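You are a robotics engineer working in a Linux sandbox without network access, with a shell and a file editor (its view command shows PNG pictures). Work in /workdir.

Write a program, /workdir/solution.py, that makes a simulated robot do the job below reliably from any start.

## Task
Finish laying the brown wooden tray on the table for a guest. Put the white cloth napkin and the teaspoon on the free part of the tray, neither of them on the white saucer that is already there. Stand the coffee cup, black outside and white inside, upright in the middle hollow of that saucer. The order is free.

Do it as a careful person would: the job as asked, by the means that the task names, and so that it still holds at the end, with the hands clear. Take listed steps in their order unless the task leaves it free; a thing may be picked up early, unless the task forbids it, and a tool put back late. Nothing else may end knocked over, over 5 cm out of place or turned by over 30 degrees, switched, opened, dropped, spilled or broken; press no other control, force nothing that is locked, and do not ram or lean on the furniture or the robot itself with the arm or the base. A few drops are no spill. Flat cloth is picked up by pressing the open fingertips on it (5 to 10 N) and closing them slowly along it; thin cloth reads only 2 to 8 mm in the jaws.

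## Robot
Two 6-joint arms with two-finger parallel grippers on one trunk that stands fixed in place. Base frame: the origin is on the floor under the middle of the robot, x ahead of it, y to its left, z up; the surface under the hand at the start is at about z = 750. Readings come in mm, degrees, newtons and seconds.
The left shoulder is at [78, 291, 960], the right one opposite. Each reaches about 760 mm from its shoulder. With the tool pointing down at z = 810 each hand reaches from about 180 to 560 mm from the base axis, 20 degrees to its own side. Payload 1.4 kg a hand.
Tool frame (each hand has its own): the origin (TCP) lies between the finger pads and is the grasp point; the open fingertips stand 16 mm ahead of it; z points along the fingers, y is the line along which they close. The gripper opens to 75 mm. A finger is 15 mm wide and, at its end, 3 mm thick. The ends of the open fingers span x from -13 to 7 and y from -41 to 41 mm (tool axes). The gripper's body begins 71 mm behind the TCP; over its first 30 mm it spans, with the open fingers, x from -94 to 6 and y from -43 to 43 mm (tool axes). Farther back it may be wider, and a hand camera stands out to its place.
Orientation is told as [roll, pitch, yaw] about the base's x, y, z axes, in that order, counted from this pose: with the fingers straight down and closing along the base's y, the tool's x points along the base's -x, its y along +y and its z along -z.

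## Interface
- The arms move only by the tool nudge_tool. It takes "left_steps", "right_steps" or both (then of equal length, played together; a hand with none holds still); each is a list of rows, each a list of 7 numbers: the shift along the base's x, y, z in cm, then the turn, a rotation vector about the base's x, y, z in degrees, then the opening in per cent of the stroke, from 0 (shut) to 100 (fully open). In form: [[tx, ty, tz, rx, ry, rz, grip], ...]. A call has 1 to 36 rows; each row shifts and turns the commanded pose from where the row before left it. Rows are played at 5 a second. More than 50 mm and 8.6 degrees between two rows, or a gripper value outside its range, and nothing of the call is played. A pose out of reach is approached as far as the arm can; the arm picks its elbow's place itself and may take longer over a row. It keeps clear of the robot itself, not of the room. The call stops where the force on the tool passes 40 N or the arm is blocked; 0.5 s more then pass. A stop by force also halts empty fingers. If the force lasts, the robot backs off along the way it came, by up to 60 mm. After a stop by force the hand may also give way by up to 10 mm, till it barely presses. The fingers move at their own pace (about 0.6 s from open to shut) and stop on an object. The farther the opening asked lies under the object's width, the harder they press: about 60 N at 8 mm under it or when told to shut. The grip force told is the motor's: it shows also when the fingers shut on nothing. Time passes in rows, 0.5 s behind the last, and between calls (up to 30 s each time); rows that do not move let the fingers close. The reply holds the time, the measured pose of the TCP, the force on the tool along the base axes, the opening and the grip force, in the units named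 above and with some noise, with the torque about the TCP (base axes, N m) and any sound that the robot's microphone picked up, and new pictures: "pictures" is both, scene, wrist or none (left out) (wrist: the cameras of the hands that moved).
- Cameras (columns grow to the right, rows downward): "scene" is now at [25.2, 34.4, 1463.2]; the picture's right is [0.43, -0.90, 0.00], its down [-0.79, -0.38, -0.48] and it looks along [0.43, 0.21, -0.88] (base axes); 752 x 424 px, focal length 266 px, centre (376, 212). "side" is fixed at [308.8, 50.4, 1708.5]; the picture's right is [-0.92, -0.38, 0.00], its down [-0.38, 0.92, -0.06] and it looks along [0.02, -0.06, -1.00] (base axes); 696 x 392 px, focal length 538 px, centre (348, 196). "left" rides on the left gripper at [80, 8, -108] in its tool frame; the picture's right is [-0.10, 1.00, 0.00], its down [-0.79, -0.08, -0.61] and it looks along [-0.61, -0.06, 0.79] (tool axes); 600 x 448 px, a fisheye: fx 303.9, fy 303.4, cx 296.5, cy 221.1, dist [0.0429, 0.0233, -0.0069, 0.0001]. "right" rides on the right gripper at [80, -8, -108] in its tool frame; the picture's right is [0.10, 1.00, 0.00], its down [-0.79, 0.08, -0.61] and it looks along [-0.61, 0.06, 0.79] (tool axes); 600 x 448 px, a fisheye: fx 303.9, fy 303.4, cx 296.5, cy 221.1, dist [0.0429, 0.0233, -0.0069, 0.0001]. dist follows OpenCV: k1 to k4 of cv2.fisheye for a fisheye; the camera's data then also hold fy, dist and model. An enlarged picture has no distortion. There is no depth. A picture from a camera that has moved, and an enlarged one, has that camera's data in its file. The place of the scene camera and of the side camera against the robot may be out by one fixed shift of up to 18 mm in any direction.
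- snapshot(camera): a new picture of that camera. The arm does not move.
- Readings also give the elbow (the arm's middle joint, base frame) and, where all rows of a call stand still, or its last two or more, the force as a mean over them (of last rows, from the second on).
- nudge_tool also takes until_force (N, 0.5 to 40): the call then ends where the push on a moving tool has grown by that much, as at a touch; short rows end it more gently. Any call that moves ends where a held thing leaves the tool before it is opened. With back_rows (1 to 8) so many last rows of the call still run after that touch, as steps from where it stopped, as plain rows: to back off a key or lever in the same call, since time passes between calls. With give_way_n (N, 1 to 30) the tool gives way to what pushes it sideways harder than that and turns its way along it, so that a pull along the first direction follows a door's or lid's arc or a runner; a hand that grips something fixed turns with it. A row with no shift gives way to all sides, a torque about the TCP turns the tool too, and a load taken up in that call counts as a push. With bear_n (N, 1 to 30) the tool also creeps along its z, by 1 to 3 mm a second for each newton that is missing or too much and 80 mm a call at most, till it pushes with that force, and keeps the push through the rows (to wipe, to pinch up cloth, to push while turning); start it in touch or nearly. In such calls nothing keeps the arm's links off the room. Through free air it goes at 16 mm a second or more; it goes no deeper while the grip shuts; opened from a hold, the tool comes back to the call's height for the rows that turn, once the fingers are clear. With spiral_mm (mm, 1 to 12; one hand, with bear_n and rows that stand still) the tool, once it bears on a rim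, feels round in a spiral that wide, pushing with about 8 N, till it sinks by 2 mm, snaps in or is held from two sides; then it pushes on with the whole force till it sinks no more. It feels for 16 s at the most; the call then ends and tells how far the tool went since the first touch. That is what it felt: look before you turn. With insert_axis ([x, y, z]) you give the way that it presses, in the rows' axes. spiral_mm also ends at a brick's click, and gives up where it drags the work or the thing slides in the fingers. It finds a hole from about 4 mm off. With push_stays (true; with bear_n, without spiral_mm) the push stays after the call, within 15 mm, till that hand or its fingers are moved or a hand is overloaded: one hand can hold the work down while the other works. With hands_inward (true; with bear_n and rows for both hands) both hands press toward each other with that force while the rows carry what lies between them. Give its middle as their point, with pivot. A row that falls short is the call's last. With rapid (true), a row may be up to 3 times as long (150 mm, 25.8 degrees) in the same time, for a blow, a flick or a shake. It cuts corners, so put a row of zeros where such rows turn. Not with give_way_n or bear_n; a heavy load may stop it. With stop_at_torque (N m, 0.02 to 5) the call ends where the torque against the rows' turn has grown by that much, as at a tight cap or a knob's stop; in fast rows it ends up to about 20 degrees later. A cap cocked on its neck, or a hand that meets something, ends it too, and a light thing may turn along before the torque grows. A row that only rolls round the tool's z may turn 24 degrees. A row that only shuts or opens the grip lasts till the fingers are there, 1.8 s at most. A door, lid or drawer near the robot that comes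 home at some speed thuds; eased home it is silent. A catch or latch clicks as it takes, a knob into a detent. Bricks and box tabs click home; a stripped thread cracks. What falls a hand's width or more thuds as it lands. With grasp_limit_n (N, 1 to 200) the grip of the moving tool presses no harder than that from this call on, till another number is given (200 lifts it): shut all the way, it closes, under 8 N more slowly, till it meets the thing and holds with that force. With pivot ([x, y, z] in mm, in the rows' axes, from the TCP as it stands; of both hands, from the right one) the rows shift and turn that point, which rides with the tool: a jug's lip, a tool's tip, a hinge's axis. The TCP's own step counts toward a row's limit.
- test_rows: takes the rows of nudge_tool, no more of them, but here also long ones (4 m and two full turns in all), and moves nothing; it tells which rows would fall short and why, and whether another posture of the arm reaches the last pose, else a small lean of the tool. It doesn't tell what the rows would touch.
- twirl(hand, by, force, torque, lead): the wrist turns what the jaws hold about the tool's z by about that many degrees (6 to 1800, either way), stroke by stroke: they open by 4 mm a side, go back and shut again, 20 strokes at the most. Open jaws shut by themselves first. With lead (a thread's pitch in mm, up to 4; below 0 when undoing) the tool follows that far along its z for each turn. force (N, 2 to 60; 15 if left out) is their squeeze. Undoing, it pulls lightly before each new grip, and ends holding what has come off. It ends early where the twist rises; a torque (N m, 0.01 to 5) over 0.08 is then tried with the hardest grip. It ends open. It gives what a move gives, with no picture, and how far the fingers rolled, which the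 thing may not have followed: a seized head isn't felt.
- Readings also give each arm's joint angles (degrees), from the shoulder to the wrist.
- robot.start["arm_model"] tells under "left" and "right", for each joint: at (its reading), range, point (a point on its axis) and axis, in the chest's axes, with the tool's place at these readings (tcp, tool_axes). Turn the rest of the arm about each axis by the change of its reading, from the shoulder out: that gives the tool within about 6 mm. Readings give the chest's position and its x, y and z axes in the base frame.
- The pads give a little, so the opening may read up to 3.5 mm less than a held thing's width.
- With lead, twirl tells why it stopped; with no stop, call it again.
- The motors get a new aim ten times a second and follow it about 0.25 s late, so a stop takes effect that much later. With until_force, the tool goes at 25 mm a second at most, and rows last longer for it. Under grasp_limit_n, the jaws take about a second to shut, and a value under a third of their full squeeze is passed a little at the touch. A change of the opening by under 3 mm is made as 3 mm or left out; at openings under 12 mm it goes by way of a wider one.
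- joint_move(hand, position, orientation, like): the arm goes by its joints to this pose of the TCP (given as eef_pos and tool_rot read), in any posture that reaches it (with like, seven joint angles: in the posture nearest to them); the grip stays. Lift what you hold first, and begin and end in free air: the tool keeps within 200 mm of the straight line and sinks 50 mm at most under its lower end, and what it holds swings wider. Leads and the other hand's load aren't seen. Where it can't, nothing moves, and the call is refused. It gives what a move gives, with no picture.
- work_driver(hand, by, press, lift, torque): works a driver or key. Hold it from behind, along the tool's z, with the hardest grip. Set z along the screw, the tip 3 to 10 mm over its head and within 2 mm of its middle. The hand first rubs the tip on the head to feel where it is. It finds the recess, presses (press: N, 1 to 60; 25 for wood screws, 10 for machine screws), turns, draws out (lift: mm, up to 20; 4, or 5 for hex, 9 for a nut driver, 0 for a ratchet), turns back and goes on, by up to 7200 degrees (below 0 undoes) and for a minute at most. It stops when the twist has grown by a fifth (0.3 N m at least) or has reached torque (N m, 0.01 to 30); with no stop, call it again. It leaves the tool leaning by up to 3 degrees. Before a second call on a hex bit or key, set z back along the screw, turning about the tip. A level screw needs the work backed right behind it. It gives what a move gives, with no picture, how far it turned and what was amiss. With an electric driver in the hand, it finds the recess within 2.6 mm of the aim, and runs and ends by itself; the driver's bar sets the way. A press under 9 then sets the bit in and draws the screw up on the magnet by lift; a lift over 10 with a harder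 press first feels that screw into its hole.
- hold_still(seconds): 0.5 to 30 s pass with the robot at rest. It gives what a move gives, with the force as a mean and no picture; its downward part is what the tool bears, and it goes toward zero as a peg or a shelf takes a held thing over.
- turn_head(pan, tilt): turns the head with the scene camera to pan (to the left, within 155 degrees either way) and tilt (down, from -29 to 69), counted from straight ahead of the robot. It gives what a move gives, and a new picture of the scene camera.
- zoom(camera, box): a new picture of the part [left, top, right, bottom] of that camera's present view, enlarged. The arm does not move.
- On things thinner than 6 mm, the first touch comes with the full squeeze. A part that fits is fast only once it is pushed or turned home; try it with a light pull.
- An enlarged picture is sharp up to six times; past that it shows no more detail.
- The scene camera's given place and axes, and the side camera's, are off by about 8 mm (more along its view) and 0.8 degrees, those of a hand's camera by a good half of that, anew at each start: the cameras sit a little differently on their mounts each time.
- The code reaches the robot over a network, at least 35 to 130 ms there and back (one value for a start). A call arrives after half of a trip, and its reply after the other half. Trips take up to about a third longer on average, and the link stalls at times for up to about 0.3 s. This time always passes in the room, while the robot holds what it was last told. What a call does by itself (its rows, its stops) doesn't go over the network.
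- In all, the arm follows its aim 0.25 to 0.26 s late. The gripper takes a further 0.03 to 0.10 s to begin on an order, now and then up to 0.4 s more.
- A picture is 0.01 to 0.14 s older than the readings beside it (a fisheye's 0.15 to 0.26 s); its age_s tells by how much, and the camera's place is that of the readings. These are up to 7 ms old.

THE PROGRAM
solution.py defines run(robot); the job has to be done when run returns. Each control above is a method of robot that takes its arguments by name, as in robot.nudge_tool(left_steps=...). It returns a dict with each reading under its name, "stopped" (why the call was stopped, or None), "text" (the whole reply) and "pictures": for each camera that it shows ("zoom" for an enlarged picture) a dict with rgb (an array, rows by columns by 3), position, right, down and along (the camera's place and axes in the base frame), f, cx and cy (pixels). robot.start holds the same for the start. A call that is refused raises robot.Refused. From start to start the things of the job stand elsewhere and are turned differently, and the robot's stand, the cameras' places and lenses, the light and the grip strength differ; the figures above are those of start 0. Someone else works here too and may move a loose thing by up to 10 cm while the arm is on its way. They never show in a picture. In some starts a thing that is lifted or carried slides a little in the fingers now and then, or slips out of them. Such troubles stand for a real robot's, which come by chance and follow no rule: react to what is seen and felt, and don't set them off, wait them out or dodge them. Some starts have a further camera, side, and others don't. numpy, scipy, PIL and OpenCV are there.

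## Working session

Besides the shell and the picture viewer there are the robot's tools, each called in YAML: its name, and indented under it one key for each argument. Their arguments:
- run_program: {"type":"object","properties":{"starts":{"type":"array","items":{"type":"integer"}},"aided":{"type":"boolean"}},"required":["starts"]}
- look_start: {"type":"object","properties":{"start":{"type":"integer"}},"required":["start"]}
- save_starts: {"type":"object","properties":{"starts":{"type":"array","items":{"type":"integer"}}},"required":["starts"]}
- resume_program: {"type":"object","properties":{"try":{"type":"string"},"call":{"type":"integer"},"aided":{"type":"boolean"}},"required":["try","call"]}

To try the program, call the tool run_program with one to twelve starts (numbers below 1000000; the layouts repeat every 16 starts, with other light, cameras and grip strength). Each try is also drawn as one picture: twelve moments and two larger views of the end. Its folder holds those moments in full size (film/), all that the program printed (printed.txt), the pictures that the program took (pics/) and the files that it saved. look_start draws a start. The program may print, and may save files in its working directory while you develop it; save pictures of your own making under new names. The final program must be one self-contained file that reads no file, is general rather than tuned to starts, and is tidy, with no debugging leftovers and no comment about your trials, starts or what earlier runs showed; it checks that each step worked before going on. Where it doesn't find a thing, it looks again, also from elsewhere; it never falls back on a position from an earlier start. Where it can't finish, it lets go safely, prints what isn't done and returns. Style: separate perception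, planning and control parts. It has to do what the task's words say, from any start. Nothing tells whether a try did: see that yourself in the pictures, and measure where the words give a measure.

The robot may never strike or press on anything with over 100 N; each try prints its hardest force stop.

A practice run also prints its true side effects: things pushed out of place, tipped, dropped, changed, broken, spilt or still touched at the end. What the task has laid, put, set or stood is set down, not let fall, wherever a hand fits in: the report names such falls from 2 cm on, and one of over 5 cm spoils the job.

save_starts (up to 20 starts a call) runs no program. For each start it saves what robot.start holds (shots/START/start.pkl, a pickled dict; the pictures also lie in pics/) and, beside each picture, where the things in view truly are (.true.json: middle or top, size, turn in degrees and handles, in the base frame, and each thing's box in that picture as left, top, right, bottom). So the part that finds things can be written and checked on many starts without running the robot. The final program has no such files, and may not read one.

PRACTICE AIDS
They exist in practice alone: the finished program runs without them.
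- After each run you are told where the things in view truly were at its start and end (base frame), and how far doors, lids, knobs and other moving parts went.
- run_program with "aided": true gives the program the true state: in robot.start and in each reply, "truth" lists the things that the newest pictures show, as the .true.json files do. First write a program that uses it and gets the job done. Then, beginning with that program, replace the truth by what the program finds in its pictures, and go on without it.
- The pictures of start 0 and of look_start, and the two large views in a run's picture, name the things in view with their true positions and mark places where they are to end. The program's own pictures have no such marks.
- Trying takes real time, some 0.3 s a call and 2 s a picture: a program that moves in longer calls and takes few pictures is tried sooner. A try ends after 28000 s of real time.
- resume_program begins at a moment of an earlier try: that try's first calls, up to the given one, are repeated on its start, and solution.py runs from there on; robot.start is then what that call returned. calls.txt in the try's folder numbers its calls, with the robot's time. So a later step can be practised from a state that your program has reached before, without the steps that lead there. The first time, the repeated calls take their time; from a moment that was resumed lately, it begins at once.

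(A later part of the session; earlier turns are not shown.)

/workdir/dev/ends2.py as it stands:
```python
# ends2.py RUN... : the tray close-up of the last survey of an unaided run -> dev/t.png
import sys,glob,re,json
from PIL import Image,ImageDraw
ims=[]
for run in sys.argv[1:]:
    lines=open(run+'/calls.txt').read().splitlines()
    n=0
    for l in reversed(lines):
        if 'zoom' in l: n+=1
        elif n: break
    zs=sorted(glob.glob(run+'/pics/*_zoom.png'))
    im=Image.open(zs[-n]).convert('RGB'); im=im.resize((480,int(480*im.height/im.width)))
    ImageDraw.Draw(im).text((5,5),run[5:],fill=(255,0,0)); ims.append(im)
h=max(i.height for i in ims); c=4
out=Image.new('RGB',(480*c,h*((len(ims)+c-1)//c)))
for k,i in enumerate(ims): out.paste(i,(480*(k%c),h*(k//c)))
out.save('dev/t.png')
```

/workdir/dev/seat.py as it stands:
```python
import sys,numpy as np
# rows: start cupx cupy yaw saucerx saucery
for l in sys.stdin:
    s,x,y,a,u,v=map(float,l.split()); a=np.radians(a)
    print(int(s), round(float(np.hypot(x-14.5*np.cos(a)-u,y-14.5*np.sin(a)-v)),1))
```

```bash
cd /workdir && sed -n 40,240p src/1_geometry.py; cmp solution.py solution_v5.py && echo same; grep -n "open(\|truth\|pickle\|print(" solution.py
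```

```text
    return np.stack([np.cos(angle), np.sin(angle), np.zeros_like(angle)], -1)


def bearing(vector):
    return np.degrees(np.arctan2(vector[1], vector[0]))


def wrap(angle, period=360):
    return (angle + period / 2) % period - period / 2


def span(reach, step):
    """Values from -reach to reach, zero among them, at most a step apart."""
    return np.linspace(-reach, reach, 2 * int(np.ceil(reach / step)) + 1)


def lattice(*values):
    return np.array(list(itertools.product(*values)), float)


def circle(radius, z, count=90):
    return radius * heading(np.arange(count) * 360 / count) + z * UP


def spaced(corners, count):
    """Evenly spaced points along a closed polygon."""
    loop = np.vstack([corners, corners[:1]])
    way = np.r_[0, np.cumsum(length(np.diff(loop, axis=0), axis=1))]
    at = np.arange(count) * way[-1] / count
    return np.column_stack([np.interp(at, way, column) for column in loop.T])


def rounded_box(long, wide, radius, z, count=160):
    angles = np.arange(2.5, 360, 5)
    middles = np.sign(heading(angles)) * [long / 2 - radius, wide / 2 - radius, 0]
    return spaced(middles + radius * heading(angles) + z * UP, count)


def outward(loop):
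    """Outward unit normals of closed flat curves."""
    along = np.roll(loop, -1, -2) - np.roll(loop, 1, -2)
    normal = np.stack([along[..., 1], -along[..., 0]], -1)
    sense = np.sign((normal * loop[..., :2]).sum((-1, -2), keepdims=True))
    return sense * normal / (length(normal, axis=-1, keepdims=True) + 1e-9)


class Pose:
    """A place with three axes."""

    def __init__(self, pos, axes=np.eye(3)):
        self.pos = np.array(pos, float)
        self.axes = axes

    def __matmul__(self, other):
        return Pose(self.place(other.pos), self.axes @ other.axes)

    def place(self, points):
        return self.pos + np.asarray(points) @ self.axes.T

    def inverse(self):
        return Pose(-self.pos @ self.axes, self.axes.T)

    def moved(self, shift=(0, 0, 0), spin=(0, 0, 0), about=None):
        about = self.pos if about is None else about
        rotation = turn(spin)
        return Pose(about + rotation @ (self.pos - about) + shift, rotation @ self.axes)

    def raised(self, height):
        return Pose(self.pos + height * UP, self.axes)

    def at_height(self, z):
        return Pose([*self.pos[:2], z], self.axes)

    def step_to(self, other):
        """The shift and the spin that take this pose to the other."""
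        spin = Rotation.from_matrix(other.axes @ self.axes.T).as_rotvec(degrees=True)
        return other.pos - self.pos, spin

    def line_to(self, other, stride, swing):
        """Poses on the straight way to the other, at most a stride and a swing apart."""
        shift, spin = self.step_to(other)
        count = int(np.ceil(max(length(shift) / stride, length(spin) / swing, 1)))
        return [self.moved(shift * k / count, spin * k / count) for k in range(1, count + 1)]

    @property
    def yaw(self):
        return bearing(self.axes[:, 0])

    @property
    def tilt(self):
        return np.degrees(np.arccos(min(1.0, abs(self.axes[2, 2]))))


# ======================================================================================
# What is known beforehand: the shapes of the things and of the gripper
# ======================================================================================

@dataclass(frozen=True, eq=False)
class Shape:
    """A kind of thing, in its own axes, with the middle of its foot as the origin."""
    name: str
    outline: np.ndarray     # the edge that shows best in pictures
    bead: float             # radius of that edge's rounding
    tone: str               # the tone in which the thing is lighter than its surroundings
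    period: float           # turn after which the outline repeats; 0 if it is round
    body: np.ndarray        # points whose hull holds the whole thing
    wall: float = np.inf    # width of the rim of a hollow thing
    exact: bool = True      # whether the outline holds to a millimetre

    @cached_property
    def radius(self):
        return length(self.outline[:, :2], axis=1).max()


@dataclass(frozen=True, eq=False)
class Thing:
    """A shape at a place, with how well a picture showed it there (0 to 1)."""
    shape: Shape
    pose: Pose
    score: float = 0.0

    def moved(self, shift=(0, 0, 0), spin=(0, 0, 0)):
        return replace(self, pose=self.pose.moved(shift, spin))

    @property
    def pos(self):
        return self.pose.pos

    @cached_property
    def outline(self):
        return self.pose.place(self.shape.outline)

    @cached_property
    def body(self):
        return self.pose.place(self.shape.body)

    @cached_property
    def sides(self):
        return ConvexHull(self.body[:, :2]).equations

    def distance(self, points):
        """How far the points lie outside the thing as seen from above; negative inside."""
        return (points[..., :2] @ self.sides[:, :2].T + self.sides[:, 2]).max(-1)

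    def clearance(self, points):
        """The least room between the points and the thing, beside it or above it."""
        outside = self.distance(points)
        beside = np.maximum(outside, -outside - self.shape.wall)
        return np.maximum(beside, points[..., 2] - self.body[:, 2].max()).min()


def spoon_outline():
    """The teaspoon's edge; x runs from the handle's end to the bowl's tip."""
    side = np.array([[-70, 2, 2], [-67, 4, 2.5], [-55, 4.5, 4], [-20, 3.4, 9], [15, 2, 13.5],
                     [21, 2.5, 13], [25, 7, 11.5], [31, 11.5, 11], [39, 14, 11], [46, 14.5, 11],
                     [55, 12.5, 11], [63, 8.5, 11], [69, 3, 11]])
    return spaced(np.vstack([side * [1, -1, 1], side[::-1]]), 80)


def cloth_shape(outline):
    """The napkin with this outline; the narrower it lies, the higher its ridge stands."""
    ridge = np.clip(NAPKIN_SIDE - np.ptp(outline[:, :2], axis=0).min(), 6, 30)
    return Shape("napkin", outline, 0, "pale", 360, np.vstack([outline, outline + ridge * UP]),
                 exact=False)


TABLE = 750.0               # height of the table's top
TRAY_FLOOR = 4.0            # above the tray's foot
HOLLOW = 7.0                # above the saucer's foot
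NAPKIN_SIDE = 110.0         # as it lies folded
CUP_HEIGHT = 69.0
CUP_WALL = 49.0             # radius of the middle of the cup's wall under the rim
CUP_SLIDE = 32.0            # how far the cup can sink in the fingers and still be held
HANDLE = np.array([[62, 0, 58], [70, 0, 57], [76, 0, 52], [78, 0, 44], [73, 0, 34.0]])
BOWL = np.vstack([circle(52, CUP_HEIGHT, 24), circle(48, 32, 24), circle(26, 0, 24)])

TRAY = Shape("tray", rounded_box(305.2, 221.6, 30.7, 12.5), 1.0, "red", 180,
             np.vstack([rounded_box(306, 222, 30, z, 60) for z in (0, 15)]), wall=14)
SAUCER = Shape("saucer", circle(76.9, 22.3), 2.0, "white", 0,
               np.vstack([circle(78.5, 23, 36), circle(45, 0, 36)]))
CUP = Shape("cup", circle(50, 66.8), 2.5, "white", 0,
            np.vstack([BOWL, HANDLE + [4, 6, 0], HANDLE + [4, -6, 0]]))
SPOON = Shape("spoon", spoon_outline(), 0, "pale", 360,
              np.vstack([spoon_outline(), spoon_outline() * [1, 1, 0]]))

STROKE = 75.0               # the gripper's widest opening
TIP = 16.0                  # how far the fingertips stand ahead of the TCP
FINGERS_DOWN = np.diag([-1.0, 1.0, -1.0])


def gripper_parts(opening):
    """Points of the gripper's convex parts in the tool's axes: the two fingers come first."""
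    sections = [(TIP, -6, 3.5), (4, -15, 5), (-8, -23, 7), (-28, -37, 14), (-52, -60, 29)]
    finger = np.array([[x, opening / 2 + y, z] for z, back, thick in sections
                       for x in (back, 7) for y in (0, thick)])
    return [finger, finger * [1, -1, 1],
            lattice((-94, -45, 8), (-45, 0, 45), (-62, -101)),
            lattice((-90, 0), (-35, 35), (-101, -190)),
            lattice((8, 50, 85), (-14, 14), (-112, -128)),
            lattice((66, 100), (-24, 24), (-96, -134))]
same
1528:                print(f"The {name}: {trouble}. Looking again.")
1543:        print(f"Not done: {'; '.join(faults)}." if faults else "The tray is laid.")
1552:        print(f"Not done: the tray isn't fully laid, because an arm was stopped ({trouble}).")
```

```bash
cd /workdir && python3 dev/seat.py <<'EOF'
3008 518 -60 16 506 -66
3026 536 -87 102 541 -101
3043 585 -128 40 576 -136
3061 548 -41 -52 540 -30
3078 589 -64 4 576 -66
3095 564 -76 -133 576 -66
3112 601 -21 129 611 -30
3130 587 -72 -28 576 -65
3147 529 -20 137 541 -30
3161 622 -22 34 611 -30
3185 607 -88 98 611 -101
3214 619 -91 49 611 -101
EOF
python3 dev/ends2.py runs/032_start3*
cmp solution.py solution_v5.py && cmp solution.py runs/032_start3214/solution.py && echo "final file is the tried one"
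grep -H "Looking again" runs/03[012]_*/printed.txt | cut -c1-130 | sed 's/stopped in row [0-9]* //' 
```

```text
3008 2.8
3026 2.0
3043 2.5
3061 1.0
3078 1.8
3095 2.2
3112 2.4
3130 1.8
3147 1.4
3161 1.0
3185 2.4
3214 1.8
final file is the tried one
runs/030_start2001/printed.txt:The spoon: the hand doesn't see it where the head did. Looking again.
runs/030_start2002/printed.txt:The spoon: the hand doesn't see it where the head did. Looking again.
runs/030_start2004/printed.txt:The cup: (left hand): the held thing left the tool; the commanded pose is now the 
runs/030_start2004/printed.txt:The cup: (left hand): the held thing left the tool; the commanded pose is now the
runs/030_start2009/printed.txt:The cup: the hand doesn't see it where the head did. Looking again.
runs/030_start2011/printed.txt:The spoon: the hand doesn't see it where the head did. Looking again.
runs/031_start2013/printed.txt:The cup: the hand doesn't see it where the head did. Looking again.
runs/031_start2014/printed.txt:The spoon: the hand doesn't see it where the head did. Looking again.
runs/031_start2028/printed.txt:The cup: the hand doesn't see it where the head did. Looking again.
runs/031_start2030/printed.txt:The spoon: the hand doesn't see it where the head did. Looking again.
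runs/031_start2031/printed.txt:The napkin: the hand's way leads out of its reach. Looking again.
runs/031_start2031/printed.txt:The spoon: the hand doesn't see it where the head did. Looking again.
runs/031_start2031/printed.txt:The spoon: (right hand): the held thing left the tool; the commanded pose is now 
runs/031_start2031/printed.txt:The cup: it has slid in the fingers. Looking again.
runs/031_start2036/printed.txt:The spoon: the hand doesn't see it where the head did. Looking again.
runs/032_start3008/printed.txt:The spoon: the hand doesn't see it where the head did. Looking again.
runs/032_start3008/printed.txt:The spoon: (right hand): the held thing left the tool; the commanded pose is now t
runs/032_start3026/printed.txt:The cup: the hand doesn't see it where the head did. Looking again.
runs/032_start3130/printed.txt:The spoon: the hand doesn't see it where the head did. Looking again.
runs/032_start3147/printed.txt:The spoon: the hand doesn't see it where the head did. Looking again.
runs/032_start3147/printed.txt:The cup: (left hand): the held thing left the tool; the commanded pose is now the 
runs/032_start3161/printed.txt:The spoon: the hand doesn't see it where the head did. Looking again.
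```

View /workdir/dev/t.png

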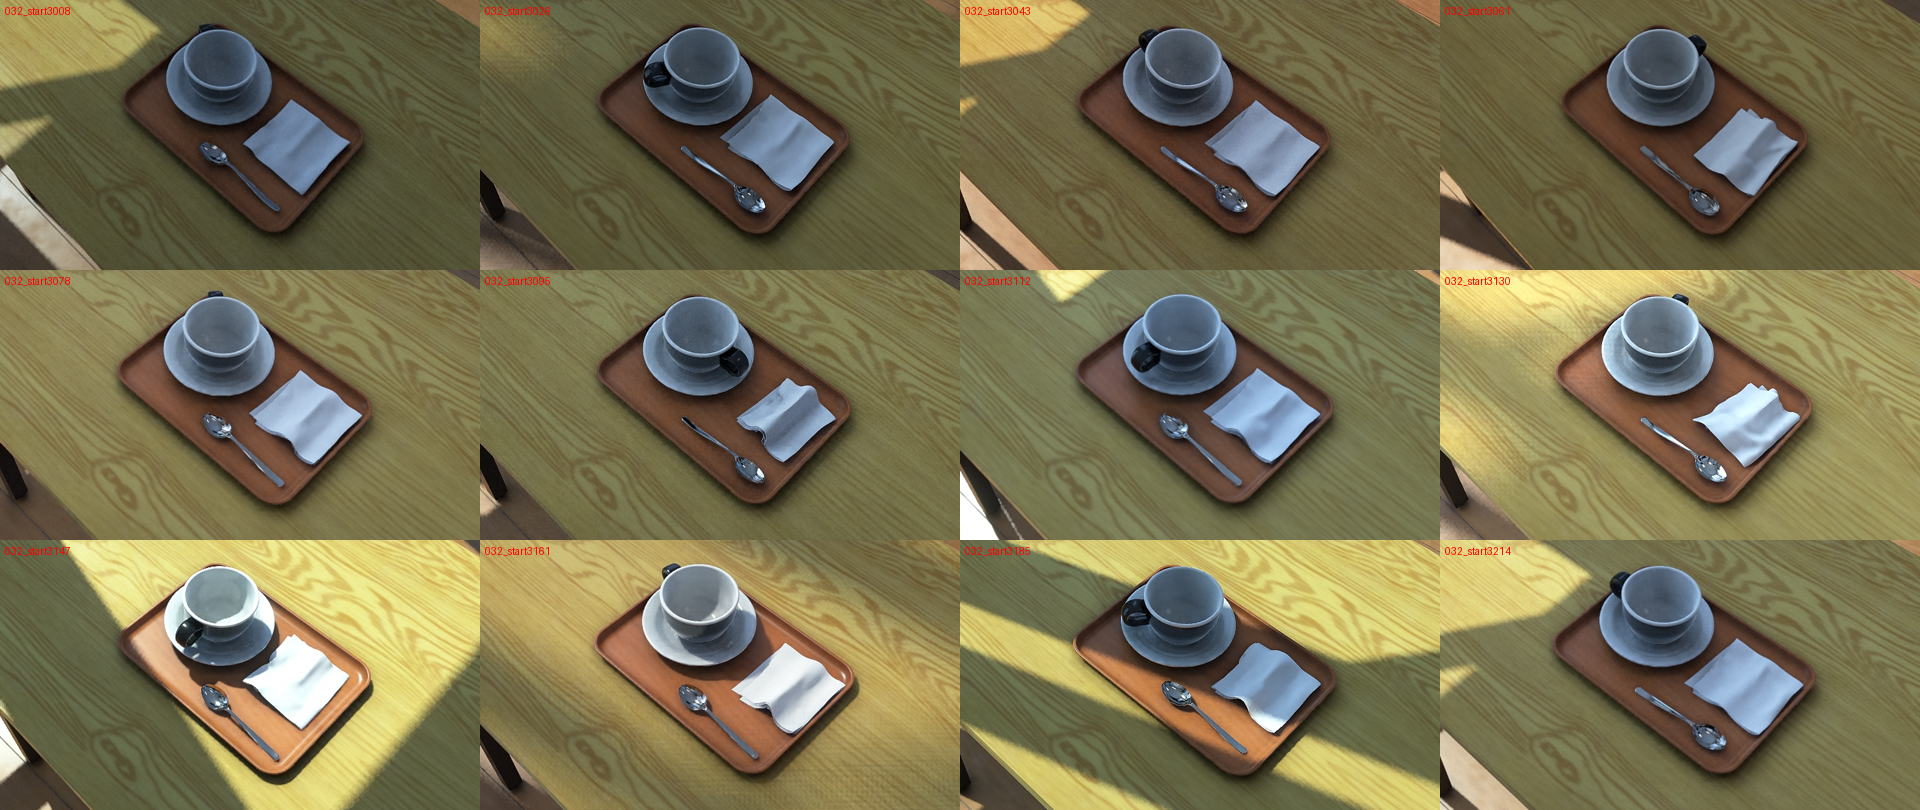

